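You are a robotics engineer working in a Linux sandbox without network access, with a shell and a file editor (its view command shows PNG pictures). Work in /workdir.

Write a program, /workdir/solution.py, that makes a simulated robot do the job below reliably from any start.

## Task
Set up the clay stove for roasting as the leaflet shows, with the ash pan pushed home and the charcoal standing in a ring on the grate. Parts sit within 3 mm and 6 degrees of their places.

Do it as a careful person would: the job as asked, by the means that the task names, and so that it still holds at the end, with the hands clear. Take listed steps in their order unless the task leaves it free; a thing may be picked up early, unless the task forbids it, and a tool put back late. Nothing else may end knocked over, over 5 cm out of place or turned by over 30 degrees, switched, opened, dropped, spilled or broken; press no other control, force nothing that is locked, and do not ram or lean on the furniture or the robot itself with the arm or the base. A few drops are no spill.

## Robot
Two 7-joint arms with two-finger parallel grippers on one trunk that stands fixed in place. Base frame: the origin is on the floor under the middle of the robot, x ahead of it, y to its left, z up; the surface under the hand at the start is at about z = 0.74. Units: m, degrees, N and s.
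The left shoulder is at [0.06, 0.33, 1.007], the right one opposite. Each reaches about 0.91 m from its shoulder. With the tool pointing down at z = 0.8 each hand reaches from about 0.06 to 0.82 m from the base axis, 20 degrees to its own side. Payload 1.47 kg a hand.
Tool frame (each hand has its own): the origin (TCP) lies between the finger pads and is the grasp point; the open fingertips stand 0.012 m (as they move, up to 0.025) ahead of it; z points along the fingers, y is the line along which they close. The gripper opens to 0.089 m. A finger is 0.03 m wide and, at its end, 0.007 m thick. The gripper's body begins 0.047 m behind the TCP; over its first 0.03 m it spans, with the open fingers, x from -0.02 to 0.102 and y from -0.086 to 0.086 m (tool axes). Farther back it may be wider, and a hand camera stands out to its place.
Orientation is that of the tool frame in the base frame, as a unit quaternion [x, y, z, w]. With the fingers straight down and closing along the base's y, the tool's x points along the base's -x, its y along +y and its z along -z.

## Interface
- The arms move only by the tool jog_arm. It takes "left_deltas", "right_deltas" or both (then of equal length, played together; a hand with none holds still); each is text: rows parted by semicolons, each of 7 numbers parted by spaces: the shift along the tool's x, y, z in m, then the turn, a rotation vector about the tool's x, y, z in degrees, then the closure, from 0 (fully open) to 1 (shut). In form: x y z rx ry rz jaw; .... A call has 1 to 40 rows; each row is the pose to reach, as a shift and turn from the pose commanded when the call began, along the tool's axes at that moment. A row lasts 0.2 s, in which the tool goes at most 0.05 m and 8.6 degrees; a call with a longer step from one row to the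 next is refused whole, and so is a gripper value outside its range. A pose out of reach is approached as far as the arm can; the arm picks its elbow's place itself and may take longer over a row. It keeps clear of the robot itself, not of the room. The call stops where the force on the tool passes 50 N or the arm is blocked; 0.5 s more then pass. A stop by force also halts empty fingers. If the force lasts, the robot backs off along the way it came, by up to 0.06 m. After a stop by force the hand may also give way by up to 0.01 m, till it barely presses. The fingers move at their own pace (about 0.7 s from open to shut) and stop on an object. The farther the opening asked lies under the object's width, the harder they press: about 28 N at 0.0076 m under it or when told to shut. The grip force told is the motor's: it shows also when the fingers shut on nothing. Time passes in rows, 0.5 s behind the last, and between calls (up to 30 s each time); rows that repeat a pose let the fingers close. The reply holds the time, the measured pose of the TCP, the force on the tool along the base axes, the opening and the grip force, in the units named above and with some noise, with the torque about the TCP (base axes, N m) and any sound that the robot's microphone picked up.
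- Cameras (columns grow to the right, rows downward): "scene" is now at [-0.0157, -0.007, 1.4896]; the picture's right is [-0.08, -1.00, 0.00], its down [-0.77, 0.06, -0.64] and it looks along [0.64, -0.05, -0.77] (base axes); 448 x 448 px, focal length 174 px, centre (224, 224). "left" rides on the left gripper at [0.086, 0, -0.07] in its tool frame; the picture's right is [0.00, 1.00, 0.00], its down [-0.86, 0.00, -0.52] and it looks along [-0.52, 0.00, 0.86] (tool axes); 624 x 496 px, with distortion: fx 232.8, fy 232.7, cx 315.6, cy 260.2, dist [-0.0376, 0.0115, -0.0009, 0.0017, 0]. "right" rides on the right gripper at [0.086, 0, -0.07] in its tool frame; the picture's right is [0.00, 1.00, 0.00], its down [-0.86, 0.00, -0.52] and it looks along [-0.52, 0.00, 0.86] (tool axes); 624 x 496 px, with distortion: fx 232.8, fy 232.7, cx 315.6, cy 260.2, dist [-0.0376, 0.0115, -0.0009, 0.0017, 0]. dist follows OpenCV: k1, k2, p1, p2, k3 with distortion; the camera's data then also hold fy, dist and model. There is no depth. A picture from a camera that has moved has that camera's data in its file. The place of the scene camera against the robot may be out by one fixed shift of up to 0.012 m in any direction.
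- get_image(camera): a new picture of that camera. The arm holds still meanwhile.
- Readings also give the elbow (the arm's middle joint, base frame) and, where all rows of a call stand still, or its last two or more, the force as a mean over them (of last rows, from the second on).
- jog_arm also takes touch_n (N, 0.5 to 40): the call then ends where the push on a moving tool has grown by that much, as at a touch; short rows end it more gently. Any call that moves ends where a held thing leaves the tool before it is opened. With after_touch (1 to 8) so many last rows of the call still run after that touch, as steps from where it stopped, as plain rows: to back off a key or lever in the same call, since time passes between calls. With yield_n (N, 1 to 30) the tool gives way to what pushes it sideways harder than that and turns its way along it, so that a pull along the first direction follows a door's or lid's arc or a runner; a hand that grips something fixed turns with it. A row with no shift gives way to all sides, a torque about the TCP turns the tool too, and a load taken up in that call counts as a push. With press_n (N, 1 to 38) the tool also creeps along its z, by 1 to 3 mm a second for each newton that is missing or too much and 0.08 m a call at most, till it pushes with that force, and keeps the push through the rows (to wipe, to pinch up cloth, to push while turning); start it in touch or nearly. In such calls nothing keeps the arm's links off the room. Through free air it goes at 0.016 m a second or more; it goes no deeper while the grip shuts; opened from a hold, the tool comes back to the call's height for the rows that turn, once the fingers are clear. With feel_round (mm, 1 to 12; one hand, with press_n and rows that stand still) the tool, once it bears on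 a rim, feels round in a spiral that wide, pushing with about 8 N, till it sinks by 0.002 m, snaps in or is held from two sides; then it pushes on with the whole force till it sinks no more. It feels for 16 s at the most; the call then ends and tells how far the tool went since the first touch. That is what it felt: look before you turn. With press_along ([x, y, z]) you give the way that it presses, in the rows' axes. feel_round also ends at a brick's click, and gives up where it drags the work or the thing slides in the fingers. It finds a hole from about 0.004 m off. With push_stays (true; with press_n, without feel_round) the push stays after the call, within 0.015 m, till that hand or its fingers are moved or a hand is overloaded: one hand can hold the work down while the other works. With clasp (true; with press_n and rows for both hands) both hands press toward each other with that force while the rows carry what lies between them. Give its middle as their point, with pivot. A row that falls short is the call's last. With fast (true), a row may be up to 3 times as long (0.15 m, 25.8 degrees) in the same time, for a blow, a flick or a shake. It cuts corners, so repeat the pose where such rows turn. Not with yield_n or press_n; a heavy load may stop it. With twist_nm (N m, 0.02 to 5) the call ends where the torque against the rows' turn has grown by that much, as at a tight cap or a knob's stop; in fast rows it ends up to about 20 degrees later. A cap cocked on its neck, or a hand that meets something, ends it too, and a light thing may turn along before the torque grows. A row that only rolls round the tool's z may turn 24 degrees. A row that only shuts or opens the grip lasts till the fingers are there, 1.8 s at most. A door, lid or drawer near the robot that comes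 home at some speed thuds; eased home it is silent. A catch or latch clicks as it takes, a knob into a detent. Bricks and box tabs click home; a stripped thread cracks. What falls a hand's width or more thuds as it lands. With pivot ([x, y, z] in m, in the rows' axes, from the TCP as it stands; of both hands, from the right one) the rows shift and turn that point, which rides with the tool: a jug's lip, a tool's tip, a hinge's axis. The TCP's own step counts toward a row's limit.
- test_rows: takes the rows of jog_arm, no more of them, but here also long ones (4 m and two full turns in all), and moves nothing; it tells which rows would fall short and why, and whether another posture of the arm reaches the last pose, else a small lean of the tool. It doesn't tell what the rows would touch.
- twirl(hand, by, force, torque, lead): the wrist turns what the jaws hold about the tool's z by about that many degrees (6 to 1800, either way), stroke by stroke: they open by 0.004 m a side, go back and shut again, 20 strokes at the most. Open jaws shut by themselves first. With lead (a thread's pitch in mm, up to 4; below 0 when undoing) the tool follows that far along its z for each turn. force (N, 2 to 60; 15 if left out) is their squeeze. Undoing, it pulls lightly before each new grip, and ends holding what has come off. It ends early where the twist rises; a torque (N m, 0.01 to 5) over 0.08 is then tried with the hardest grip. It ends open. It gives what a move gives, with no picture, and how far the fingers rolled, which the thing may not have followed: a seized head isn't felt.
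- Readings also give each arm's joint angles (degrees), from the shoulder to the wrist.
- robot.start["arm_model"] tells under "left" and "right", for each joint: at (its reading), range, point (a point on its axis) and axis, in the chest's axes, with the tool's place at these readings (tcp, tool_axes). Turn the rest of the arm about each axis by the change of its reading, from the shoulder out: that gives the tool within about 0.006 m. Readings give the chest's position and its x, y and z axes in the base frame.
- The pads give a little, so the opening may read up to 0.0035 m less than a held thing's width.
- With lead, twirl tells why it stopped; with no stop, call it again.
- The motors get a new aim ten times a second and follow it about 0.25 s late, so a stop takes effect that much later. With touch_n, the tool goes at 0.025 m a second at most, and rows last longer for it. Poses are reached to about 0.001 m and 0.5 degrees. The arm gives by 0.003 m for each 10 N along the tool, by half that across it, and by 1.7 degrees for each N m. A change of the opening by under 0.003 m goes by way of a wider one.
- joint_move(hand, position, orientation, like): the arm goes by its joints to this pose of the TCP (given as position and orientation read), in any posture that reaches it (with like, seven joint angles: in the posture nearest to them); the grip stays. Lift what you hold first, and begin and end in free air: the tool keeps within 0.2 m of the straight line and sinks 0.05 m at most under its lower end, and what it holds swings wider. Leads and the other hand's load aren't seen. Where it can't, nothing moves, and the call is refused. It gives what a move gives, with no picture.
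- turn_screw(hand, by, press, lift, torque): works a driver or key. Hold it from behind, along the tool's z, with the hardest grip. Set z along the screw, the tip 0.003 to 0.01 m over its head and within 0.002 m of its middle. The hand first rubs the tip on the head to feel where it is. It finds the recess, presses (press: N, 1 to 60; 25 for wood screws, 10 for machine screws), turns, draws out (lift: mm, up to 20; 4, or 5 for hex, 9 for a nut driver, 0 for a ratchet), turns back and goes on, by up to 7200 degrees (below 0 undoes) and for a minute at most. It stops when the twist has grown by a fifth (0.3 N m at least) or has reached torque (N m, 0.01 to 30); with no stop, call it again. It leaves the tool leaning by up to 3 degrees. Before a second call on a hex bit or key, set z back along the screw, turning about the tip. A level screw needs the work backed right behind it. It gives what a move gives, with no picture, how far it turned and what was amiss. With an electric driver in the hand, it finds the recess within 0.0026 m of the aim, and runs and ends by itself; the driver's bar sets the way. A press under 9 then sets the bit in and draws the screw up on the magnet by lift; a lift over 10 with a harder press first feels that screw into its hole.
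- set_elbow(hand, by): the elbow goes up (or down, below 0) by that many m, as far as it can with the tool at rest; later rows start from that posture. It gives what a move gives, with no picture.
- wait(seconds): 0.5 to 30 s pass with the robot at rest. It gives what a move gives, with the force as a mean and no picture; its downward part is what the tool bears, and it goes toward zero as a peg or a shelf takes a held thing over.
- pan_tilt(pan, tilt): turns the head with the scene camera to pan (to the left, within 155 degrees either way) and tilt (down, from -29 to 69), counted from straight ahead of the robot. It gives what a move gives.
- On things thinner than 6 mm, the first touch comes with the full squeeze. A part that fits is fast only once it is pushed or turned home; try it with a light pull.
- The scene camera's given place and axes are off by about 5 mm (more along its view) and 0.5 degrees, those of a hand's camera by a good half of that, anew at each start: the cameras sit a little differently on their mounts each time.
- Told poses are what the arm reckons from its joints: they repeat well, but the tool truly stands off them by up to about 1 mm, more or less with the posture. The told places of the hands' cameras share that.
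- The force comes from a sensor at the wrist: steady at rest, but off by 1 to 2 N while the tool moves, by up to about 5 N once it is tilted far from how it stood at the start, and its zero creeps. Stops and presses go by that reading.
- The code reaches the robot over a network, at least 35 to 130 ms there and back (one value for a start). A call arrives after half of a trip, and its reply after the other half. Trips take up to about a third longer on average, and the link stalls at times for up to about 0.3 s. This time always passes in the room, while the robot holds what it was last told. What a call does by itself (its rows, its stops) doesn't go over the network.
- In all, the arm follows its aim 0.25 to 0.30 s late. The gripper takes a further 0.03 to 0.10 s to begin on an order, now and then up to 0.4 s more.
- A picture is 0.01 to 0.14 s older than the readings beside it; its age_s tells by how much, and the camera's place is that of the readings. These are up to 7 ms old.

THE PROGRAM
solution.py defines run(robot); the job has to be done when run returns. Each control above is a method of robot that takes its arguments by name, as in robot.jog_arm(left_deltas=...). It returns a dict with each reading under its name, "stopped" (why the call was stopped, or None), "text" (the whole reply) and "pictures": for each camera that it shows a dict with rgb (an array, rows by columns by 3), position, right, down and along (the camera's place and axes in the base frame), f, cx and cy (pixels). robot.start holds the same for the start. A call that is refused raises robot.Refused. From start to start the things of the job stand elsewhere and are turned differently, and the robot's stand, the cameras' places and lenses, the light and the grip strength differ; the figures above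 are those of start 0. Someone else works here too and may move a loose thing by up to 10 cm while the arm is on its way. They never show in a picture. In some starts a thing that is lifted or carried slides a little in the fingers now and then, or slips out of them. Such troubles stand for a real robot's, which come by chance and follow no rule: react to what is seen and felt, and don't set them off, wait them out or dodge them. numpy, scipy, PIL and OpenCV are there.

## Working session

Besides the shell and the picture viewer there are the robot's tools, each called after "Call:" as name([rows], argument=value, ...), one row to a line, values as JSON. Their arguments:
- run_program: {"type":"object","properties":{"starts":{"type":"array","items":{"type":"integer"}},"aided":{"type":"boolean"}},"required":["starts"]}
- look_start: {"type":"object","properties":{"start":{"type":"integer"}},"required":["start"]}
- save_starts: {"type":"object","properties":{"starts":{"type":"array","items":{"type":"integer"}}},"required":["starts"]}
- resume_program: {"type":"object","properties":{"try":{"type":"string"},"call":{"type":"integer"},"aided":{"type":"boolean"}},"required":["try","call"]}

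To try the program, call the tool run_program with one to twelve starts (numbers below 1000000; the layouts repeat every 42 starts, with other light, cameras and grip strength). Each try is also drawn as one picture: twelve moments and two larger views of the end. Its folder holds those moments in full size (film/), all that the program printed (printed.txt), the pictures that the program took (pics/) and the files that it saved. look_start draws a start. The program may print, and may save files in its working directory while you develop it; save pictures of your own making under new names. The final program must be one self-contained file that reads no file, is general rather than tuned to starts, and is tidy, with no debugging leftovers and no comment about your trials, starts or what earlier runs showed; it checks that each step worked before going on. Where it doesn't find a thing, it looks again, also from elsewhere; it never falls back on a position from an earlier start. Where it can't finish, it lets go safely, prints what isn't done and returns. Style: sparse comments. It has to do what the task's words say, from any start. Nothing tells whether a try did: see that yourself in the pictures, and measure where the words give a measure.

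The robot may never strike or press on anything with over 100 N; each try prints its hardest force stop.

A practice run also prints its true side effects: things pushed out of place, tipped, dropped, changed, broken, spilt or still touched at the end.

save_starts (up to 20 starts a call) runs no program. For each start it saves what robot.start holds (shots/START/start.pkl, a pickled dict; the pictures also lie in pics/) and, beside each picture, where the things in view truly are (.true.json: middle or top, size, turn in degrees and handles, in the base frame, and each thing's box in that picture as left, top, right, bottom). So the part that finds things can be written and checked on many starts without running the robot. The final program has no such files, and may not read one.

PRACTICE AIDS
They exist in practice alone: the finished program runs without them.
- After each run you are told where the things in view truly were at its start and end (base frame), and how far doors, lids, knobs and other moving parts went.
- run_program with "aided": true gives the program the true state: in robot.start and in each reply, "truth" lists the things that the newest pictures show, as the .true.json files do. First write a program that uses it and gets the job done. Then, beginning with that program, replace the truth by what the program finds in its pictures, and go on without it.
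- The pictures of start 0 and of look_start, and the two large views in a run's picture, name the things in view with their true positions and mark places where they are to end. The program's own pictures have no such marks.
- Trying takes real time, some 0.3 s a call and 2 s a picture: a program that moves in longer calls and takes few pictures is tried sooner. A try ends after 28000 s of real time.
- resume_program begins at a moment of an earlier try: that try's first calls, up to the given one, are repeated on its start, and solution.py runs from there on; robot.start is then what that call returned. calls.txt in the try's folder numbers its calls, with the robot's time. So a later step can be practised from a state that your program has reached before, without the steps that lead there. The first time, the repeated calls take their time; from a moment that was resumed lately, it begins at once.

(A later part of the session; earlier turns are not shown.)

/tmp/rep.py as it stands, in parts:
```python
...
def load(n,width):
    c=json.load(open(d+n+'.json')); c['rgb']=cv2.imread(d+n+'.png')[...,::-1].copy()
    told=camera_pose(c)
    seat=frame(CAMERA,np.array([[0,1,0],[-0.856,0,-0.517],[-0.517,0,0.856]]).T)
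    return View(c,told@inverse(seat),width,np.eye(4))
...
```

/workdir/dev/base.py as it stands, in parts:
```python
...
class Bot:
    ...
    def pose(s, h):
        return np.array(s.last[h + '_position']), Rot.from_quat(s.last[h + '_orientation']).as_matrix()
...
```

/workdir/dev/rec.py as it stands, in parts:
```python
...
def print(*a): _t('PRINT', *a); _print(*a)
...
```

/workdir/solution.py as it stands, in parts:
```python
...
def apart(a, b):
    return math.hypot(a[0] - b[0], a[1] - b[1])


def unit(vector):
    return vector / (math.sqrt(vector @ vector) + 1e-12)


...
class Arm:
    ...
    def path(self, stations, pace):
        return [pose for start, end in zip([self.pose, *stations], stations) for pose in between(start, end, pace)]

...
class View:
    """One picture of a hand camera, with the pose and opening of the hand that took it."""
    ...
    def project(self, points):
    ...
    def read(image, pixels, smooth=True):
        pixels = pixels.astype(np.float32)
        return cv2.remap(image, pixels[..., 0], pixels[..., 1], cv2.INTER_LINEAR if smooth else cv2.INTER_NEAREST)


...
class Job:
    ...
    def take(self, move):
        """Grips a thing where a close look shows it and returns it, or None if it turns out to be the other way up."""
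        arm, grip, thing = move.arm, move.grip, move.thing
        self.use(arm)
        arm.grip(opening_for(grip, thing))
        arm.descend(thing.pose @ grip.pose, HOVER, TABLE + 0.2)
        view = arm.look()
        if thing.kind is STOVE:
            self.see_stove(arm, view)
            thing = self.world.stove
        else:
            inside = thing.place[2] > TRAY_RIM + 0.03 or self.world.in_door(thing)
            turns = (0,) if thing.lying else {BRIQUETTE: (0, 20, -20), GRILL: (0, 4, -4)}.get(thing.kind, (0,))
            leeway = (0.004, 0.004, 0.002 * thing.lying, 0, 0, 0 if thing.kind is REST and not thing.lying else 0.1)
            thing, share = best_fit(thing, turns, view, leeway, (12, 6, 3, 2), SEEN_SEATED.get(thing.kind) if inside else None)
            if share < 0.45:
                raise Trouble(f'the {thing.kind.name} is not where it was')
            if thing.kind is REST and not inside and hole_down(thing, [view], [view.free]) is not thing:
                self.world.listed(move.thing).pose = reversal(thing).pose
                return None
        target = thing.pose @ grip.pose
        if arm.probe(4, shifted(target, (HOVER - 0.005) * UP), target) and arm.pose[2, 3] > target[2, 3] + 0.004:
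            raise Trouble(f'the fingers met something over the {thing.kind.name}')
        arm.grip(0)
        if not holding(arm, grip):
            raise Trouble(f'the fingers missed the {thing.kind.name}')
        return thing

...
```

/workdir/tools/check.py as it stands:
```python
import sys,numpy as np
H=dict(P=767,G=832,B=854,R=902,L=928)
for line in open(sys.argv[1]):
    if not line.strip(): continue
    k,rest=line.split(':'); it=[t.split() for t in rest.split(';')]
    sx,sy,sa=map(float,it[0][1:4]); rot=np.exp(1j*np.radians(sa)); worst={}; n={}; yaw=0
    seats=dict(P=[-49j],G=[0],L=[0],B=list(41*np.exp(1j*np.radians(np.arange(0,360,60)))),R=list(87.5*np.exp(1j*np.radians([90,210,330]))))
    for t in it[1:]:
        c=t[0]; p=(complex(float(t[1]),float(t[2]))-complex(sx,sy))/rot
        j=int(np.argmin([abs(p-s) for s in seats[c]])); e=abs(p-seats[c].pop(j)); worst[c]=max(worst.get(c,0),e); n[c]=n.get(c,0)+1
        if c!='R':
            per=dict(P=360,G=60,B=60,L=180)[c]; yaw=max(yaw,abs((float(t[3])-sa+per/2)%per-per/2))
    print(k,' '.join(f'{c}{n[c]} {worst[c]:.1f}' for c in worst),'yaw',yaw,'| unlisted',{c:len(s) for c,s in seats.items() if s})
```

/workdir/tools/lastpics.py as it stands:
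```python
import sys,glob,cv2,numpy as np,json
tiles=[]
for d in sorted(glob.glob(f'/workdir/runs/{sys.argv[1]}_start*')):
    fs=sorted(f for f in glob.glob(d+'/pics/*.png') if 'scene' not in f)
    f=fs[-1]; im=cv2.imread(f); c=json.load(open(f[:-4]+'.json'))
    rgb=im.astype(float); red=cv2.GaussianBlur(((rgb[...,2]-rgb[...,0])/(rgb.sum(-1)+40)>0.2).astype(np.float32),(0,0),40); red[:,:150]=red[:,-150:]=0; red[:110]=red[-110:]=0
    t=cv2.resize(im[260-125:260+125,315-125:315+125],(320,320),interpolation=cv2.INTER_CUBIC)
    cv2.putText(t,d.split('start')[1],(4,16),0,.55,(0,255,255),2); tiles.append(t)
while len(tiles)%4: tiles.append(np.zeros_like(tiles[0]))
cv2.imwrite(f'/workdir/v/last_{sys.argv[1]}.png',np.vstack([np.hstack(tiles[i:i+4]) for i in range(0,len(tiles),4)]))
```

View /workdir/v/last_040.png

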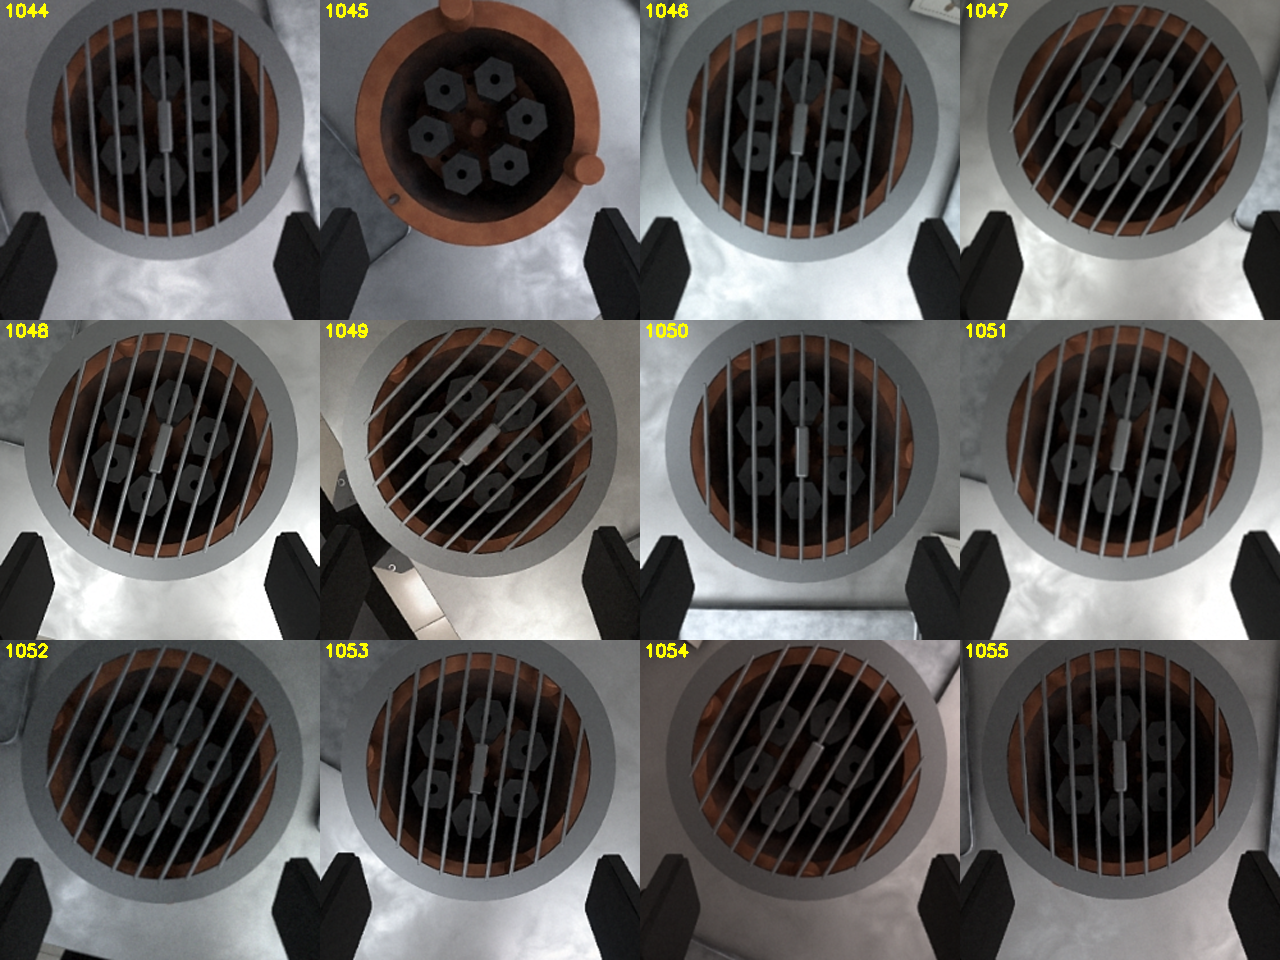

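View /workdir/runs/040_start1045/film.png

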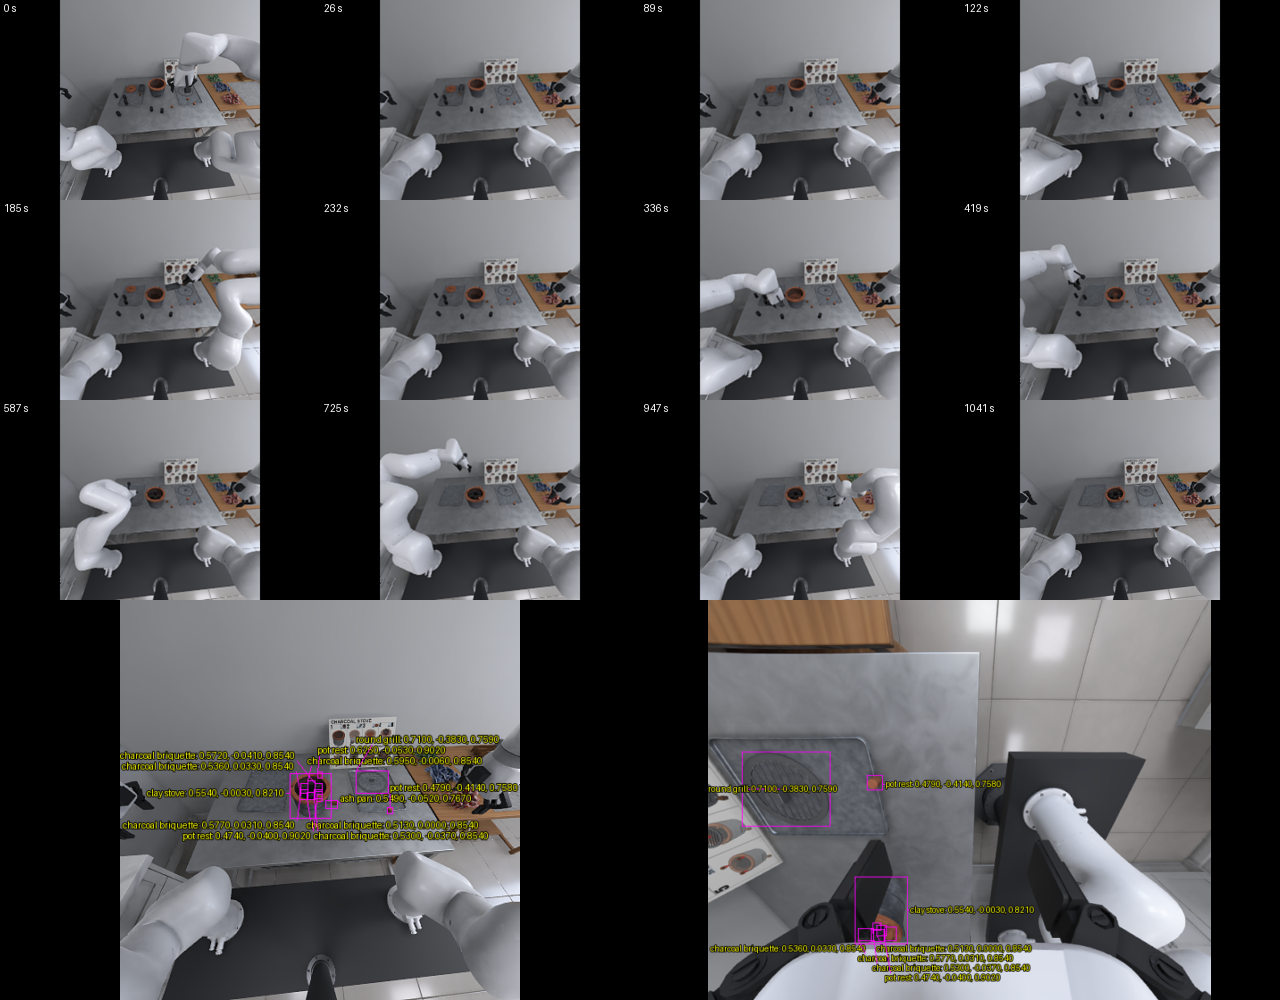

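Call:
run_program(starts=[1056,1057,1058,1059,1060,1061,1062,1063,1064,1065,1066,1067])

```text
start 1056: the program ran to its end; ended at 627 s after 303 calls; force stops 0; side effects: none; picture: runs/041_start1056/film.png
truly, at the start (base frame, m): clay stove middle [0.651, -0.057, 0.821], turned 5.0 degrees; ash pan middle [0.776, 0.159, 0.753], turned -104.0 degrees; clay grate middle [0.652, 0.354, 0.762], turned 116.0 degrees; charcoal briquette middle [0.329, 0.341, 0.767], turned -115.0 degrees; charcoal briquette middle [0.342, 0.242, 0.767], turned 110.0 degrees; charcoal briquette middle [0.471, 0.16, 0.767], turned 17.0 degrees; charcoal briquette middle [0.473, 0.533, 0.767], turned 91.0 degrees; charcoal briquette middle [0.613, 0.111, 0.767], turned 19.0 degrees; charcoal briquette middle [0.545, 0.162, 0.767], turned 46.0 degrees; pot rest middle [0.354, -0.16, 0.752], turned 40.0 degrees; pot rest middle [0.396, -0.211, 0.752], turned 37.0 degrees; pot rest middle [0.505, -0.138, 0.752], turned 157.0 degrees; round grill middle [0.667, -0.325, 0.759], turned -90.0 degrees
truly, at the end (base frame, m): clay stove middle [0.547, -0.027, 0.821], turned 7.0 degrees; ash pan middle [0.553, -0.076, 0.767], turned 7.0 degrees; clay grate middle [0.547, -0.026, 0.832], turned -173.0 degrees; charcoal briquette middle [0.572, -0.059, 0.854], turned -173.0 degrees; charcoal briquette middle [0.506, -0.031, 0.854], turned -113.0 degrees; charcoal briquette middle [0.53, -0.064, 0.854], turned 7.0 degrees; charcoal briquette middle [0.563, 0.011, 0.854], turned 127.0 degrees; charcoal briquette middle [0.588, -0.021, 0.854], turned -173.0 degrees; charcoal briquette middle [0.522, 0.006, 0.854], turned 6.0 degrees; pot rest middle [0.537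, 0.061, 0.902], turned 63.0 degrees; pot rest middle [0.476, -0.079, 0.902], turned 62.0 degrees; pot rest middle [0.628, -0.062, 0.902], turned 162.0 degrees; round grill middle [0.547, -0.026, 0.928], turned 7.0 degrees
The stove is set up.

start 1057: the program ran to its end; ended at 544 s after 278 calls; force stops 0; side effects: none; picture: runs/041_start1057/film.png
truly, at the start (base frame, m): clay stove middle [0.629, 0.021, 0.821], turned 1.0 degrees; ash pan middle [0.735, 0.227, 0.758], turned -83.0 degrees; clay grate middle [0.738, 0.356, 0.762], turned -83.0 degrees; charcoal briquette middle [0.629, 0.357, 0.772], turned 25.0 degrees; charcoal briquette middle [0.456, -0.007, 0.767], turned 148.0 degrees; charcoal briquette middle [0.556, 0.51, 0.767], turned -150.0 degrees; charcoal briquette middle [0.359, 0.165, 0.767], turned -147.0 degrees; charcoal briquette middle [0.337, 0.264, 0.767], turned 179.0 degrees; charcoal briquette middle [0.398, 0.089, 0.767], turned -86.0 degrees; pot rest middle [0.388, -0.07, 0.752], turned 148.0 degrees; pot rest middle [0.741, -0.139, 0.752], turned -174.0 degrees; pot rest middle [0.533, -0.159, 0.752], turned 81.0 degrees; round grill middle [0.655, -0.317, 0.759], turned -90.0 degrees; charcoal tray middle [0.656, 0.301, 0.747], turned -83.0 degrees
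truly, at the end (base frame, m): clay stove middle [0.566, 0.01, 0.821], turned 16.0 degrees; ash pan middle [0.579, -0.038, 0.767], turned 16.0 degrees; clay grate middle [0.566, 0.009, 0.832], turned 76.0 degrees; charcoal briquette middle [0.576, 0.05, 0.854], turned 76.0 degrees; charcoal briquette middle [0.556, -0.03, 0.854], turned 136.0 degrees; charcoal briquette middle [0.597, -0.019, 0.854], turned 136.0 degrees; charcoal briquette middle [0.537, 0.039, 0.854], turned -104.0 degrees; charcoal briquette middle [0.527, -0.002, 0.854], turned 136.0 degrees; charcoal briquette middle [0.606, 0.021, 0.854], turned -103.0 degrees; pot rest middle [0.541, 0.094, 0.902], turned -94.0 degrees; pot rest middle [0.651, -0.011, 0.902], turned -178.0 degrees; pot rest middle [0.505, -0.053, 0.902], turned 180.0 degrees; round grill middle [0.566, 0.01, 0.928], turned 17.0 degrees
The stove is set up.

start 1058: the program ran to its end; ended at 607 s after 301 calls; force stops 0; side effects: none; picture: runs/041_start1058/film.png
truly, at the start (base frame, m): clay stove middle [0.547, 0.044, 0.821], turned -58.0 degrees; ash pan middle [0.876, 0.127, 0.753], turned -59.0 degrees; clay grate middle [0.774, 0.349, 0.762], turned 39.0 degrees; charcoal briquette middle [0.439, 0.282, 0.767], turned 121.0 degrees; charcoal briquette middle [0.43, 0.385, 0.767], turned -127.0 degrees; charcoal briquette middle [0.609, 0.442, 0.772], turned -166.0 degrees; charcoal briquette middle [0.551, 0.42, 0.772], turned 122.0 degrees; charcoal briquette middle [0.747, 0.152, 0.767], turned 172.0 degrees; charcoal briquette middle [0.564, 0.225, 0.767], turned 58.0 degrees; pot rest middle [0.65, -0.457, 0.752], turned 7.0 degrees; pot rest middle [0.74, -0.102, 0.752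], turned 127.0 degrees; pot rest middle [0.414, -0.182, 0.752], turned -70.0 degrees; round grill middle [0.696, -0.258, 0.759], turned 2.0 degrees
truly, at the end (base frame, m): clay stove middle [0.469, 0.033, 0.821], turned 2.0 degrees; ash pan middle [0.47, -0.016, 0.767], turned 2.0 degrees; clay grate middle [0.469, 0.033, 0.832], turned 2.0 degrees; charcoal briquette middle [0.491, -0.002, 0.854], turned 122.0 degrees; charcoal briquette middle [0.51, 0.034, 0.854], turned -118.0 degrees; charcoal briquette middle [0.45, -0.003, 0.854], turned -118.0 degrees; charcoal briquette middle [0.448, 0.067, 0.854], turned 122.0 degrees; charcoal briquette middle [0.428, 0.031, 0.854], turned -58.0 degrees; charcoal briquette middle [0.489, 0.069, 0.854], turned 2.0 degrees; pot rest middle [0.395, -0.014, 0.902], turned -170.0 degrees; pot rest middle [0.546, -0.008, 0.902], turned -69.0 degrees; round grill middle [0.47, 0.034, 0.928], turned 2.0 degrees
Looking again, as the fingers missed the briquette.
The stove is set up.

start 1059: the program ran to its end; ended at 678 s after 327 calls; force stops 0; side effects: none; picture: runs/041_start1059/film.png
truly, at the start (base frame, m): clay stove middle [0.709, 0.044, 0.821], turned 100.0 degrees; ash pan middle [0.691, 0.242, 0.758], turned -90.0 degrees; clay grate middle [0.622, 0.355, 0.762], turned -85.0 degrees; charcoal briquette middle [0.612, 0.489, 0.767], turned 9.0 degrees; charcoal briquette middle [0.358, 0.311, 0.767], turned -175.0 degrees; charcoal briquette middle [0.503, 0.24, 0.772], turned -62.0 degrees; charcoal briquette middle [0.458, 0.162, 0.767], turned -78.0 degrees; charcoal briquette middle [0.55, 0.156, 0.767], turned 150.0 degrees; charcoal briquette middle [0.469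, 0.097, 0.767], turned 107.0 degrees; pot rest middle [0.502, -0.16, 0.752], turned 34.0 degrees; pot rest middle [0.499, -0.353, 0.757], turned 136.0 degrees; pot rest middle [0.582, -0.163, 0.752], turned -79.0 degrees; round grill middle [0.636, -0.354, 0.759], turned -88.0 degrees; grill tray middle [0.591, -0.355, 0.747], turned -88.0 degrees
truly, at the end (base frame, m): clay stove middle [0.56, 0.005, 0.821], turned 162.0 degrees; ash pan middle [0.575, 0.052, 0.767], turned 162.0 degrees; clay grate middle [0.56, 0.005, 0.832], turned -18.0 degrees; charcoal briquette middle [0.552, 0.045, 0.854], turned 102.0 degrees; charcoal briquette middle [0.6, -0.007, 0.854], turned 162.0 degrees; charcoal briquette middle [0.521, 0.017, 0.854], turned -18.0 degrees; charcoal briquette middle [0.569, -0.035, 0.854], turned 102.0 degrees; charcoal briquette middle [0.529, -0.023, 0.854], turned 102.0 degrees; charcoal briquette middle [0.591, 0.033, 0.854], turned -138.0 degrees; pot rest middle [0.501, 0.069, 0.902], turned -163.0 degrees; pot rest middle [0.646, 0.024, 0.902], turned -140.0 degrees; pot rest middle [0.534, -0.079, 0.902], turned 84.0 degrees; round grill middle [0.561, 0.004, 0.928], turned -18.0 degrees
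Looking again, as the briquette is not where it was.
The stove is set up.

start 1060: the program ran to its end; ended at 568 s after 277 calls; force stops 0; side effects: none; picture: runs/041_start1060/film.png
truly, at the start (base frame, m): clay stove middle [0.5, 0.05, 0.821], turned -7.0 degrees; ash pan middle [0.708, 0.271, 0.758], turned -94.0 degrees; clay grate middle [0.71, 0.407, 0.762], turned 31.0 degrees; charcoal briquette middle [0.588, 0.576, 0.767], turned 69.0 degrees; charcoal briquette middle [0.561, 0.453, 0.772], turned -36.0 degrees; charcoal briquette middle [0.411, 0.277, 0.767], turned 89.0 degrees; charcoal briquette middle [0.508, 0.358, 0.772], turned 96.0 degrees; charcoal briquette middle [0.33, 0.297, 0.767], turned -114.0 degrees; charcoal briquette middle [0.403, 0.422, 0.767], turned 15.0 degrees; pot rest middle [0.341, 0.021, 0.752], turned 14.0 degrees; pot rest middle [0.656, -0.008, 0.752], turned -80.0 degrees; pot rest middle [0.374, -0.143, 0.752], turned -105.0 degrees; round grill middle [0.582, -0.299, 0.759], turned -20.0 degrees; grill tray middle [0.622, -0.275, 0.747], turned -90.0 degrees; charcoal tray middle [0.646, 0.359, 0.747], turned -94.0 degrees
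truly, at the end (base frame, m): clay stove middle [0.5, 0.051, 0.821], turned -7.0 degrees; ash pan middle [0.493, 0.001, 0.767], turned -7.0 degrees; clay grate middle [0.5, 0.05, 0.832], turned 52.0 degrees; charcoal briquette middle [0.525, 0.083, 0.854], turned 112.0 degrees; charcoal briquette middle [0.459, 0.055, 0.854], turned 113.0 degrees; charcoal briquette middle [0.516, 0.013, 0.854], turned 113.0 degrees; charcoal briquette middle [0.54, 0.045, 0.854], turned 172.0 degrees; charcoal briquette middle [0.484, 0.089, 0.854], turned 173.0 degrees; charcoal briquette middle [0.475, 0.017, 0.854], turned 112.0 degrees; pot rest middle [0.419, 0.017, 0.902], turned -66.0 degrees; pot rest middle [0.51, 0.137, 0.902], turned -93.0 degrees; round grill middle [0.5, 0.051, 0.928], turned -7.0 degrees
Looking again, as the pot rest is not where it was.
The stove is set up.

start 1061: the program ran to its end; ended at 534 s after 270 calls; force stops 0; side effects: none; picture: runs/041_start1061/film.png
truly, at the start (base frame, m): clay stove middle [0.647, 0.065, 0.821], turned 23.0 degrees; ash pan middle [0.713, 0.365, 0.758], turned -95.0 degrees; clay grate middle [0.742, 0.491, 0.762], turned -95.0 degrees; charcoal briquette middle [0.584, 0.439, 0.772], turned 37.0 degrees; charcoal briquette middle [0.583, 0.362, 0.772], turned -16.0 degrees; charcoal briquette middle [0.419, 0.607, 0.767], turned -100.0 degrees; charcoal briquette middle [0.573, 0.263, 0.767], turned 178.0 degrees; charcoal briquette middle [0.44, 0.231, 0.767], turned 112.0 degrees; charcoal briquette middle [0.42, -0.026, 0.767], turned 34.0 degrees; pot rest middle [0.572, -0.377, 0.752], turned 163.0 degrees; pot rest middle [0.378, -0.113, 0.752], turned 163.0 degrees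; pot rest middle [0.524, -0.43, 0.752], turned -34.0 degrees; round grill middle [0.68, -0.212, 0.759], turned -179.0 degrees; grill tray middle [0.622, -0.225, 0.747], turned -90.0 degrees
truly, at the end (base frame, m): clay stove middle [0.622, 0.104, 0.821], turned 14.0 degrees; ash pan middle [0.635, 0.056, 0.767], turned 14.0 degrees; clay grate middle [0.623, 0.104, 0.832], turned -45.0 degrees; charcoal briquette middle [0.634, 0.143, 0.854], turned 74.0 degrees; charcoal briquette middle [0.612, 0.064, 0.854], turned 14.0 degrees; charcoal briquette middle [0.651, 0.074, 0.854], turned -166.0 degrees; charcoal briquette middle [0.663, 0.114, 0.854], turned -166.0 degrees; charcoal briquette middle [0.583, 0.093, 0.854], turned -166.0 degrees; charcoal briquette middle [0.594, 0.133, 0.854], turned 74.0 degrees; pot rest middle [0.56, 0.042, 0.902], turned -26.0 degrees; pot rest middle [0.601, 0.189, 0.902], turned 156.0 degrees; round grill middle [0.622, 0.104, 0.928], turned -166.0 degrees; red napkin middle [0.483, -0.708, 0.757], its own corners [[0.414, -0.629, 0.741], [0.411, -0.782, 0.741], [0.55, -0.757, 0.741], [0.531, -0.619, 0.743]], 28% lying open
The stove is set up.

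start 1062: the program ran to its end; ended at 710 s after 339 calls; force stops 0; side effects: none; picture: runs/041_start1062/film.png
truly, at the start (base frame, m): clay stove middle [0.627, -0.1, 0.821], turned -90.0 degrees; ash pan middle [0.624, 0.053, 0.753], turned -98.0 degrees; clay grate middle [0.711, 0.234, 0.762], turned 73.0 degrees; charcoal briquette middle [0.578, 0.286, 0.772], turned 77.0 degrees; charcoal briquette middle [0.433, -0.1, 0.767], turned 94.0 degrees; charcoal briquette middle [0.413, 0.049, 0.767], turned -106.0 degrees; charcoal briquette middle [0.357, 0.23, 0.767], turned -36.0 degrees; charcoal briquette middle [0.625, 0.437, 0.767], turned 42.0 degrees; charcoal briquette middle [0.389, -0.158, 0.767], turned 64.0 degrees; pot rest middle [0.445, -0.536, 0.757], turned -11.0 degrees; pot rest middle [0.495, -0.542, 0.757], turned 160.0 degrees; pot rest middle [0.507, -0.262, 0.752], turned -28.0 degrees; round grill middle [0.669, -0.415, 0.759], turned 89.0 degrees; charcoal tray middle [0.622, 0.225, 0.747], turned -90.0 degrees
truly, at the end (base frame, m): clay stove middle [0.627, -0.1, 0.821], turned -90.0 degrees; ash pan middle [0.578, -0.1, 0.767], turned -90.0 degrees; charcoal briquette middle [0.626, -0.141, 0.854], turned 30.0 degrees; charcoal briquette middle [0.663, -0.12, 0.854], turned 150.0 degrees; pot rest middle [0.714, -0.1, 0.902], turned 118.0 degrees; pot rest middle [0.583, -0.177, 0.902], turned -11.0 degrees; round grill middle [0.627, -0.099, 0.928], turned -90.0 degrees
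Looking again, as the fingers missed the briquette.
The stove is set up.

start 1063: the program ran to its end; ended at 627 s after 305 calls; force stops 0; side effects: none; picture: runs/041_start1063/film.png
truly, at the start (base frame, m): clay stove middle [0.567, -0.053, 0.821], turned -180.0 degrees; ash pan middle [0.8, -0.009, 0.753], turned 104.0 degrees; clay grate middle [0.738, 0.317, 0.762], turned 180.0 degrees; charcoal briquette middle [0.577, 0.283, 0.772], turned -133.0 degrees; charcoal briquette middle [0.844, 0.465, 0.767], turned -66.0 degrees; charcoal briquette middle [0.802, 0.092, 0.767], turned 28.0 degrees; charcoal briquette middle [0.567, 0.373, 0.772], turned -52.0 degrees; charcoal briquette middle [0.459, 0.122, 0.767], turned 78.0 degrees; charcoal briquette middle [0.602, 0.096, 0.767], turned -31.0 degrees; pot rest middle [0.67, -0.183, 0.752], turned -81.0 degrees; pot rest middle [0.555, -0.394, 0.757], turned 87.0 degrees; pot rest middle [0.45, -0.329, 0.752], turned 41.0 degrees; round grill middle [0.701, -0.367, 0.759], turned -92.0 degrees; grill tray middle [0.656, -0.365, 0.747], turned -92.0 degrees
truly, at the end (base frame, m): clay stove middle [0.536, -0.04, 0.821], turned -167.0 degrees; ash pan middle [0.525, 0.009, 0.767], turned -167.0 degrees; clay grate middle [0.536, -0.039, 0.832], turned -167.0 degrees; charcoal briquette middle [0.508, -0.01, 0.854], turned -107.0 degrees; charcoal briquette middle [0.523, -0.079, 0.854], turned 13.0 degrees; charcoal briquette middle [0.547, 0.0, 0.854], turned 74.0 degrees; charcoal briquette middle [0.564, -0.069, 0.854], turned -47.0 degrees; charcoal briquette middle [0.576, -0.031, 0.854], turned 73.0 degrees; charcoal briquette middle [0.497, -0.049, 0.854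], turned -47.0 degrees; pot rest middle [0.556, -0.125, 0.902], turned 109.0 degrees; pot rest middle [0.6, 0.02, 0.902], turned -84.0 degrees; pot rest middle [0.453, -0.014, 0.902], turned 153.0 degrees; round grill middle [0.537, -0.039, 0.928], turned 12.0 degrees
The stove is set up.

start 1064: the program ran to its end; ended at 560 s after 266 calls; force stops 0; side effects: none; picture: runs/041_start1064/film.png
truly, at the start (base frame, m): clay stove middle [0.569, -0.02, 0.821], turned -54.0 degrees; ash pan middle [0.691, 0.192, 0.758], turned -90.0 degrees; clay grate middle [0.707, 0.339, 0.762], turned -150.0 degrees; charcoal briquette middle [0.319, 0.222, 0.767], turned -38.0 degrees; charcoal briquette middle [0.573, 0.353, 0.772], turned -41.0 degrees; charcoal briquette middle [0.608, 0.462, 0.767], turned 6.0 degrees; charcoal briquette middle [0.496, 0.182, 0.772], turned 68.0 degrees; charcoal briquette middle [0.518, 0.252, 0.772], turned -106.0 degrees; pot rest middle [0.681, -0.508, 0.757], turned -136.0 degrees; pot rest middle [0.403, -0.356, 0.752], turned 109.0 degrees; pot rest middle [0.537, -0.235, 0.757], turned -139.0 degrees; round grill middle [0.644, -0.355, 0.759], turned 88.0 degrees; grill tray middle [0.622, -0.375, 0.747], turned 0.0 degrees; charcoal tray middle [0.622, 0.276, 0.747], turned -90.0 degrees
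truly, at the end (base frame, m): clay stove middle [0.569, -0.02, 0.821], turned -54.0 degrees; ash pan middle [0.529, -0.049, 0.767], turned -54.0 degrees; clay grate middle [0.57, -0.02, 0.832], turned -114.0 degrees; charcoal briquette middle [0.552, -0.057, 0.854], turned -54.0 degrees; charcoal briquette middle [0.545, 0.013, 0.854], turned 66.0 degrees; charcoal briquette middle [0.61, -0.016, 0.854], turned 6.0 degrees; charcoal briquette middle [0.529, -0.024, 0.854], turned -54.0 degrees; charcoal briquette middle [0.593, -0.053, 0.854], turned -54.0 degrees; charcoal briquette middle [0.585, 0.017, 0.854], turned -174.0 degrees; pot rest middle [0.489, 0.016, 0.902], turned -67.0 degrees; pot rest middle [0.578, -0.107, 0.902], turned 167.0 degrees; round grill middle [0.569, -0.02, 0.928], turned -54.0 degrees
The stove is set up.

start 1065: the program ran to its end; ended at 633 s after 298 calls; force stops 0; side effects: none; picture: runs/041_start1065/film.png
truly, at the start (base frame, m): clay stove middle [0.736, 0.169, 0.821], turned 82.0 degrees; ash pan middle [0.53, 0.044, 0.753], turned -9.0 degrees; clay grate middle [0.71, 0.47, 0.762], turned -90.0 degrees; charcoal briquette middle [0.362, 0.367, 0.767], turned -71.0 degrees; charcoal briquette middle [0.329, 0.441, 0.767], turned 69.0 degrees; charcoal briquette middle [0.745, 0.362, 0.772], turned 27.0 degrees; charcoal briquette middle [0.612, 0.333, 0.772], turned 9.0 degrees; charcoal briquette middle [0.405, 0.307, 0.767], turned 144.0 degrees; charcoal briquette middle [0.55, 0.279, 0.767], turned 31.0 degrees; pot rest middle [0.444, 0.112, 0.752], turned -115.0 degrees; pot rest middle [0.374, 0.015, 0.752], turned 43.0 degrees; pot rest middle [0.339, -0.256, 0.752],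 turned 158.0 degrees; round grill middle [0.636, -0.186, 0.759], turned 11.0 degrees; grill tray middle [0.606, -0.216, 0.747], turned -91.0 degrees
truly, at the end (base frame, m): clay stove middle [0.63, 0.153, 0.821], turned 11.0 degrees; ash pan middle [0.641, 0.104, 0.767], turned 12.0 degrees; clay grate middle [0.631, 0.153, 0.832], turned -49.0 degrees; charcoal briquette middle [0.591, 0.144, 0.854], turned -49.0 degrees; charcoal briquette middle [0.658, 0.121, 0.854], turned 11.0 degrees; charcoal briquette middle [0.671, 0.161, 0.854], turned 71.0 degrees; charcoal briquette middle [0.617, 0.114, 0.854], turned 11.0 degrees; charcoal briquette middle [0.644, 0.192, 0.854], turned -169.0 degrees; charcoal briquette middle [0.603, 0.183, 0.854], turned -169.0 degrees; pot rest middle [0.613, 0.239, 0.902], turned -23.0 degrees; pot rest middle [0.565, 0.094, 0.902], turned -125.0 degrees; pot rest middle [0.713, 0.125, 0.902], turned -47.0 degrees; round grill middle [0.631, 0.154, 0.928], turned 11.0 degrees; red napkin middle [0.482, -0.708, 0.757], its own corners [[0.414, -0.629, 0.741], [0.411, -0.782, 0.741], [0.549, -0.757, 0.741], [0.531, -0.619, 0.743]], 28% lying open
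The stove is set up.

start 1066: the program ran to its end; ended at 651 s after 305 calls; force stops 0; side effects: none; picture: runs/041_start1066/film.png
truly, at the start (base frame, m): clay stove middle [0.671, 0.052, 0.821], turned -174.0 degrees; ash pan middle [0.691, 0.342, 0.758], turned -90.0 degrees; clay grate middle [0.71, 0.47, 0.762], turned -90.0 degrees; charcoal briquette middle [0.401, 0.361, 0.767], turned 3.0 degrees; charcoal briquette middle [0.579, 0.606, 0.767], turned 80.0 degrees; charcoal briquette middle [0.577, 0.205, 0.767], turned -151.0 degrees; charcoal briquette middle [0.628, 0.266, 0.767], turned 99.0 degrees; charcoal briquette middle [0.315, 0.332, 0.767], turned 160.0 degrees; charcoal briquette middle [0.427, 0.121, 0.767], turned 127.0 degrees; pot rest middle [0.474, 0.187, 0.752], turned 102.0 degrees; pot rest middle [0.44, -0.017, 0.752], turned 44.0 degrees; pot rest middle [0.513, -0.063, 0.752], turned -37.0 degrees; round grill middle [0.634, -0.256, 0.759], turned -86.0 degrees; grill tray middle [0.589, -0.26, 0.747], turned -86.0 degrees
truly, at the end (base frame, m): clay stove middle [0.602, 0.087, 0.821], turned -166.0 degrees; ash pan middle [0.591, 0.135, 0.767], turned -166.0 degrees; clay grate middle [0.602, 0.087, 0.832], turned -106.0 degrees; charcoal briquette middle [0.642, 0.097, 0.854], turned 14.0 degrees; charcoal briquette middle [0.573, 0.117, 0.854], turned -166.0 degrees; charcoal briquette middle [0.631, 0.058, 0.854], turned -106.0 degrees; charcoal briquette middle [0.562, 0.077, 0.854], turned 134.0 degrees; charcoal briquette middle [0.591, 0.047, 0.854], turned -166.0 degrees; charcoal briquette middle [0.614, 0.126, 0.854], turned -166.0 degrees; pot rest middle [0.624, 0.002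, 0.902], turned 93.0 degrees; pot rest middle [0.664, 0.148, 0.902], turned -81.0 degrees; pot rest middle [0.518, 0.111, 0.902], turned 96.0 degrees; round grill middle [0.602, 0.087, 0.928], turned 14.0 degrees; red napkin middle [0.483, -0.708, 0.757], its own corners [[0.414, -0.629, 0.741], [0.411, -0.782, 0.741], [0.55, -0.757, 0.741], [0.531, -0.619, 0.743]], 28% lying open
The stove is set up.

start 1067: the program ran to its end; ended at 553 s after 281 calls; force stops 0; side effects: none; picture: runs/041_start1067/film.png
truly, at the start (base frame, m): clay stove middle [0.473, -0.085, 0.821], turned 84.0 degrees; ash pan middle [0.741, 0.192, 0.758], turned -90.0 degrees; clay grate middle [0.74, 0.326, 0.762], turned -27.0 degrees; charcoal briquette middle [0.629, 0.109, 0.767], turned 130.0 degrees; charcoal briquette middle [0.482, 0.361, 0.767], turned -91.0 degrees; charcoal briquette middle [0.83, 0.06, 0.767], turned -54.0 degrees; charcoal briquette middle [0.684, 0.501, 0.767], turned -73.0 degrees; charcoal briquette middle [0.369, 0.143, 0.767], turned 75.0 degrees; charcoal briquette middle [0.465, 0.087, 0.767], turned 168.0 degrees; pot rest middle [0.431, -0.401, 0.752], turned 150.0 degrees; pot rest middle [0.596, -0.566, 0.752], turned 33.0 degrees; pot rest middle [0.442, -0.27, 0.752], turned 163.0 degrees; round grill middle [0.702, -0.372, 0.759], turned 110.0 degrees
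truly, at the end (base frame, m): clay stove middle [0.469, -0.08, 0.821], turned 31.0 degrees; ash pan middle [0.495, -0.123, 0.767], turned 32.0 degrees; clay grate middle [0.47, -0.08, 0.832], turned 31.0 degrees; charcoal briquette middle [0.471, -0.122, 0.854], turned -149.0 degrees; charcoal briquette middle [0.469, -0.04, 0.854], turned -29.0 degrees; charcoal briquette middle [0.434, -0.102, 0.854], turned -28.0 degrees; charcoal briquette middle [0.506, -0.101, 0.854], turned -88.0 degrees; charcoal briquette middle [0.505, -0.06, 0.854], turned 91.0 degrees; charcoal briquette middle [0.433, -0.061, 0.854], turned 92.0 degrees; pot rest middle [0.426, -0.158, 0.902], turned -154.0 degrees; pot rest middle [0.423, -0.006, 0.902], turned -93.0 degrees; pot rest middle [0.556, -0.079, 0.902], turned -54.0 degrees; round grill middle [0.47, -0.08, 0.928], turned -148.0 degrees
The stove is set up.
```

```bash
cd /workdir; cat > /tmp/e041.txt <<'E'
1056: S 547 -27 7; P 553 -76 7; G 547 -26 -173; B 572 -59 -173; B 506 -31 -113; B 530 -64 7; B 563 11 127; B 588 -21 -173; B 522 6 6; R 537 61; R 476 -79; R 628 -62; L 547 -26 7
1057: S 566 10 16; P 579 -38 16; G 566 9 76; B 576 50 76; B 556 -30 136; B 597 -19 136; B 537 39 -104; B 527 -2 136; B 606 21 -103; R 541 94; R 651 -11; R 505 -53; L 566 10 17
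1058: S 469 33 2; P 470 -16 2; G 469 33 2; B 491 -2 122; B 510 34 -118; B 450 -3 -118; B 448 67 122; B 428 31 -58; B 489 69 2; R 395 -14; R 546 -8; L 470 34 2
1059: S 560 5 162; P 575 52 162; G 560 5 -18; B 552 45 102; B 600 -7 162; B 521 17 -18; B 569 -35 102; B 529 -23 102; B 591 33 -138; R 501 69; R 646 24; R 534 -79; L 561 4 -18
1060: S 500 51 -7; P 493 1 -7; G 500 50 52; B 525 83 112; B 459 55 113; B 516 13 113; B 540 45 172; B 484 89 173; B 475 17 112; R 419 17; R 510 137; L 500 51 -7
1061: S 622 104 14; P 635 56 14; G 623 104 -45; B 634 143 74; B 612 64 14; B 651 74 -166; B 663 114 -166; B 583 93 -166; B 594 133 74; R 560 42; R 601 189; L 622 104 -166
1062: S 627 -100 -90; P 578 -100 -90; B 626 -141 30; B 663 -120 150; R 714 -100; R 583 -177; L 627 -99 -90
1063: S 536 -40 -167; P 525 9 -167; G 536 -39 -167; B 508 -10 -107; B 523 -79 13; B 547 0 74; B 564 -69 -47; B 576 -31 73; B 497 -49 -47; R 556 -125; R 600 20; R 453 -14; L 537 -39 12
1064: S 569 -20 -54; P 529 -49 -54; G 570 -20 -114; B 552 -57 -54; B 545 13 66; B 610 -16 6; B 529 -24 -54; B 593 -53 -54; B 585 17 -174; R 489 16; R 578 -107; L 569 -20 -54
1065: S 630 153 11; P 641 104 12; G 631 153 -49; B 591 144 -49; B 658 121 11; B 671 161 71; B 617 114 11; B 644 192 -169; B 603 183 -169; R 613 239; R 565 94; R 713 125; L 631 154 11
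1066: S 602 87 -166; P 591 135 -166; G 602 87 -106; B 642 97 14; B 573 117 -166; B 631 58 -106; B 562 77 134; B 591 47 -166; B 614 126 -166; R 624 2; R 664 148; R 518 111; L 602 87 14
1067: S 469 -80 31; P 495 -123 32; G 470 -80 31; B 471 -122 -149; B 469 -40 -29; B 434 -102 -28; B 506 -101 -88; B 505 -60 91; B 433 -61 92; R 426 -158; R 423 -6; R 556 -79; L 470 -80 -148
E
python tools/check.py /tmp/e041.txt; python tools/lastpics.py 041
```

```text
1056 P1 0.4 G1 1.0 B6 1.2 R3 1.3 L1 1.0 yaw 1.0 | unlisted {}
1057 P1 1.0 G1 1.0 B6 1.6 R3 0.9 L1 0.0 yaw 1.0 | unlisted {}
1058 P1 0.7 G1 0.0 B6 1.1 R2 0.7 L1 1.4 yaw 0 | unlisted {'R': 1}
1059 P1 0.4 G1 0.0 B6 1.2 R3 1.3 L1 1.4 yaw 0 | unlisted {}
1060 P1 1.7 G1 1.0 B6 1.3 R2 1.1 L1 0.0 yaw 1.0 | unlisted {'R': 1}
1061 P1 1.2 G1 1.0 B6 1.4 R2 1.5 L1 0.0 yaw 1.0 | unlisted {'R': 1}
1062 P1 0.0 B2 1.0 R2 1.2 L1 1.0 yaw 0 | unlisted {'G': 1, 'B': 4, 'R': 1}
1063 P1 1.3 G1 1.0 B6 1.3 R3 0.8 L1 1.4 yaw 1.0 | unlisted {}
1064 P1 0.4 G1 1.0 B6 0.8 R2 0.4 L1 0.0 yaw 0 | unlisted {'R': 1}
1065 P1 1.9 G1 1.0 B6 1.7 R3 1.9 L1 1.4 yaw 1.0 | unlisted {}
1066 P1 1.0 G1 0.0 B6 0.8 R3 1.0 L1 0.0 yaw 0 | unlisted {}
1067 P1 1.3 G1 1.0 B6 1.6 R3 1.6 L1 1.0 yaw 1.0 | unlisted {}
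```

View /workdir/v/last_041.png

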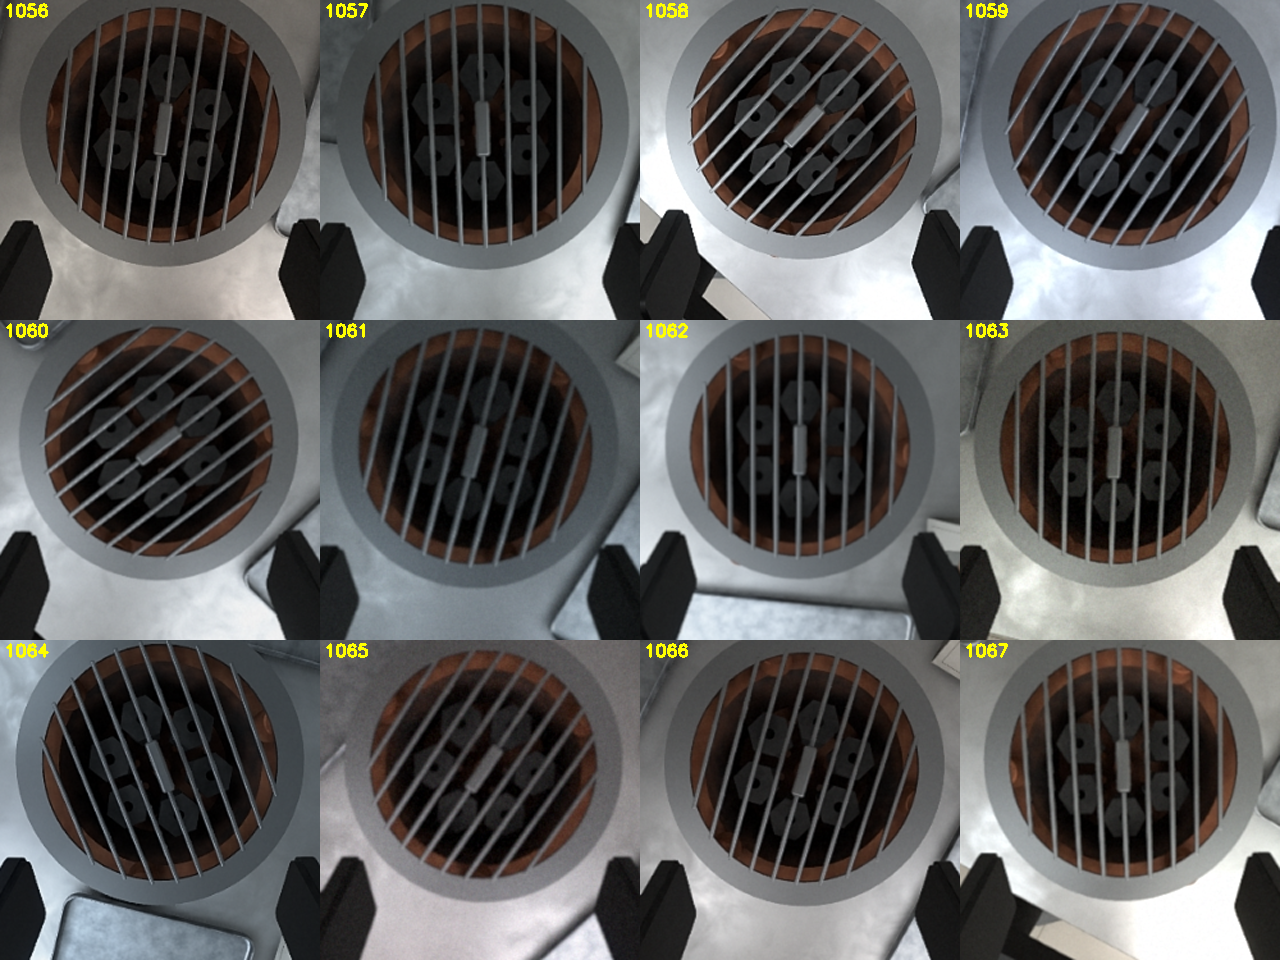

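```bash
cd /workdir; cat > /tmp/miss.py <<'E'
import glob,json,cv2,numpy as np
rows=[]
for d in ('040_start1051','041_start1058','041_start1062'):
    fs=sorted(f for f in glob.glob(f'/workdir/runs/{d}/pics/*.png') if 'scene' not in f)
    J=[json.load(open(f[:-4]+'.json')) for f in fs]
    n=[int(f.split('/')[-1][:3]) for f in fs]
    # a new survey: four left pictures in a row at the first survey's places
    first=np.array(J[2]['position'])
    k=[i for i in range(10,len(fs)) if np.linalg.norm(np.array(J[i]['position'])-first)<0.004]
    print(d,[n[i] for i in k])
    i=k[0]; tiles=[]
    for j in (i-1,2,i,3,i+1):
        t=cv2.resize(cv2.imread(fs[j]),(312,248),interpolation=cv2.INTER_AREA); cv2.putText(t,d[-4:]+' '+fs[j].split('/')[-1][:5],(2,14),0,.5,(0,255,255),1); tiles.append(t)
    print([ (n[j],J[j]['position']) for j in range(i-2,i+1)], n[i-1:i+14])
    rows.append(np.hstack(tiles))
cv2.imwrite('/workdir/v/miss.png',np.vstack(rows))
E
python /tmp/miss.py
```

```text
040_start1051 [58]
[(30, [0.4773, -0.1828, 0.92]), (49, [0.4958, -0.0226, 0.9205]), (58, [0.4201, 0.1494, 1.1493])] [49, 58, 60, 62, 65, 68, 71, 73, 75, 82, 98, 111, 116, 122, 144]
041_start1058 [173]
[(160, [0.4697, 0.0318, 1.1238]), (166, [0.7965, 0.1146, 0.9425]), (173, [0.4206, 0.1487, 1.1487])] [166, 173, 175, 178, 180, 182, 184, 186, 188, 191, 197, 203, 210, 215, 222]
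041_start1062 [113]
[(98, [0.6271, -0.1002, 1.1245]), (105, [0.3899, -0.2439, 0.9196]), (113, [0.4194, 0.1491, 1.1489])] [105, 113, 115, 118, 120, 123, 125, 127, 130, 132, 138, 145, 152, 158, 164]
```

```bash
cd /workdir; cat > /tmp/miss2.py <<'E'
import glob,json,cv2,numpy as np,sys
sys.path.insert(0,'/workdir')
from solution import *
rows=[]
for d,close,after,spot in (('040_start1051',49,range(58,76),None),('041_start1058',166,range(173,192),None),('041_start1062',105,range(113,133),None)):
    def load(f):
        c=json.load(open(f[:-4]+'.json')); c['rgb']=cv2.imread(f); return View(c,np.eye(4),0.08,np.eye(4))
    fs=sorted(f for f in glob.glob(f'/workdir/runs/{d}/pics/*.png') if 'scene' not in f); n=lambda f:int(f.split('/')[-1][:3])
    f=[f for f in fs if n(f)==close][0]; v=load(f)
    spot=v.eye-0.086*unit(np.r_[-v.pose[:2,2],0]); spot[2]=0.75
    def top(fl):
        w=min((load(f) for f in fl),key=lambda w:apart(w.eye,spot)+(0 if (abs(w.project(spot)-(312,220))<(230,130)).all() else 1))
        g=np.stack(np.meshgrid(spot[0]+np.linspace(.15,-.15,300),spot[1]+np.linspace(.15,-.15,300),indexing='ij'),-1)
        im=w.read(w.rgb,w.project(np.dstack([g,np.full((300,300),.75)]))); cv2.circle(im,(150,150),25,(0,255,255),1); return im
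    t=[top([f for f in fs if 3<n(f)<25]),cv2.resize(v.rgb,(377,300)),top([f for f in fs if n(f) in after])]
    for im,s in zip(t,('first survey','close look','after miss')): cv2.putText(im,d[-4:]+' '+s,(2,14),0,.5,(0,255,255),1)
    rows.append(np.hstack(t))
cv2.imwrite('/workdir/v/miss.png',np.vstack(rows))
E
python /tmp/miss2.py
```

```text
(no output)
```

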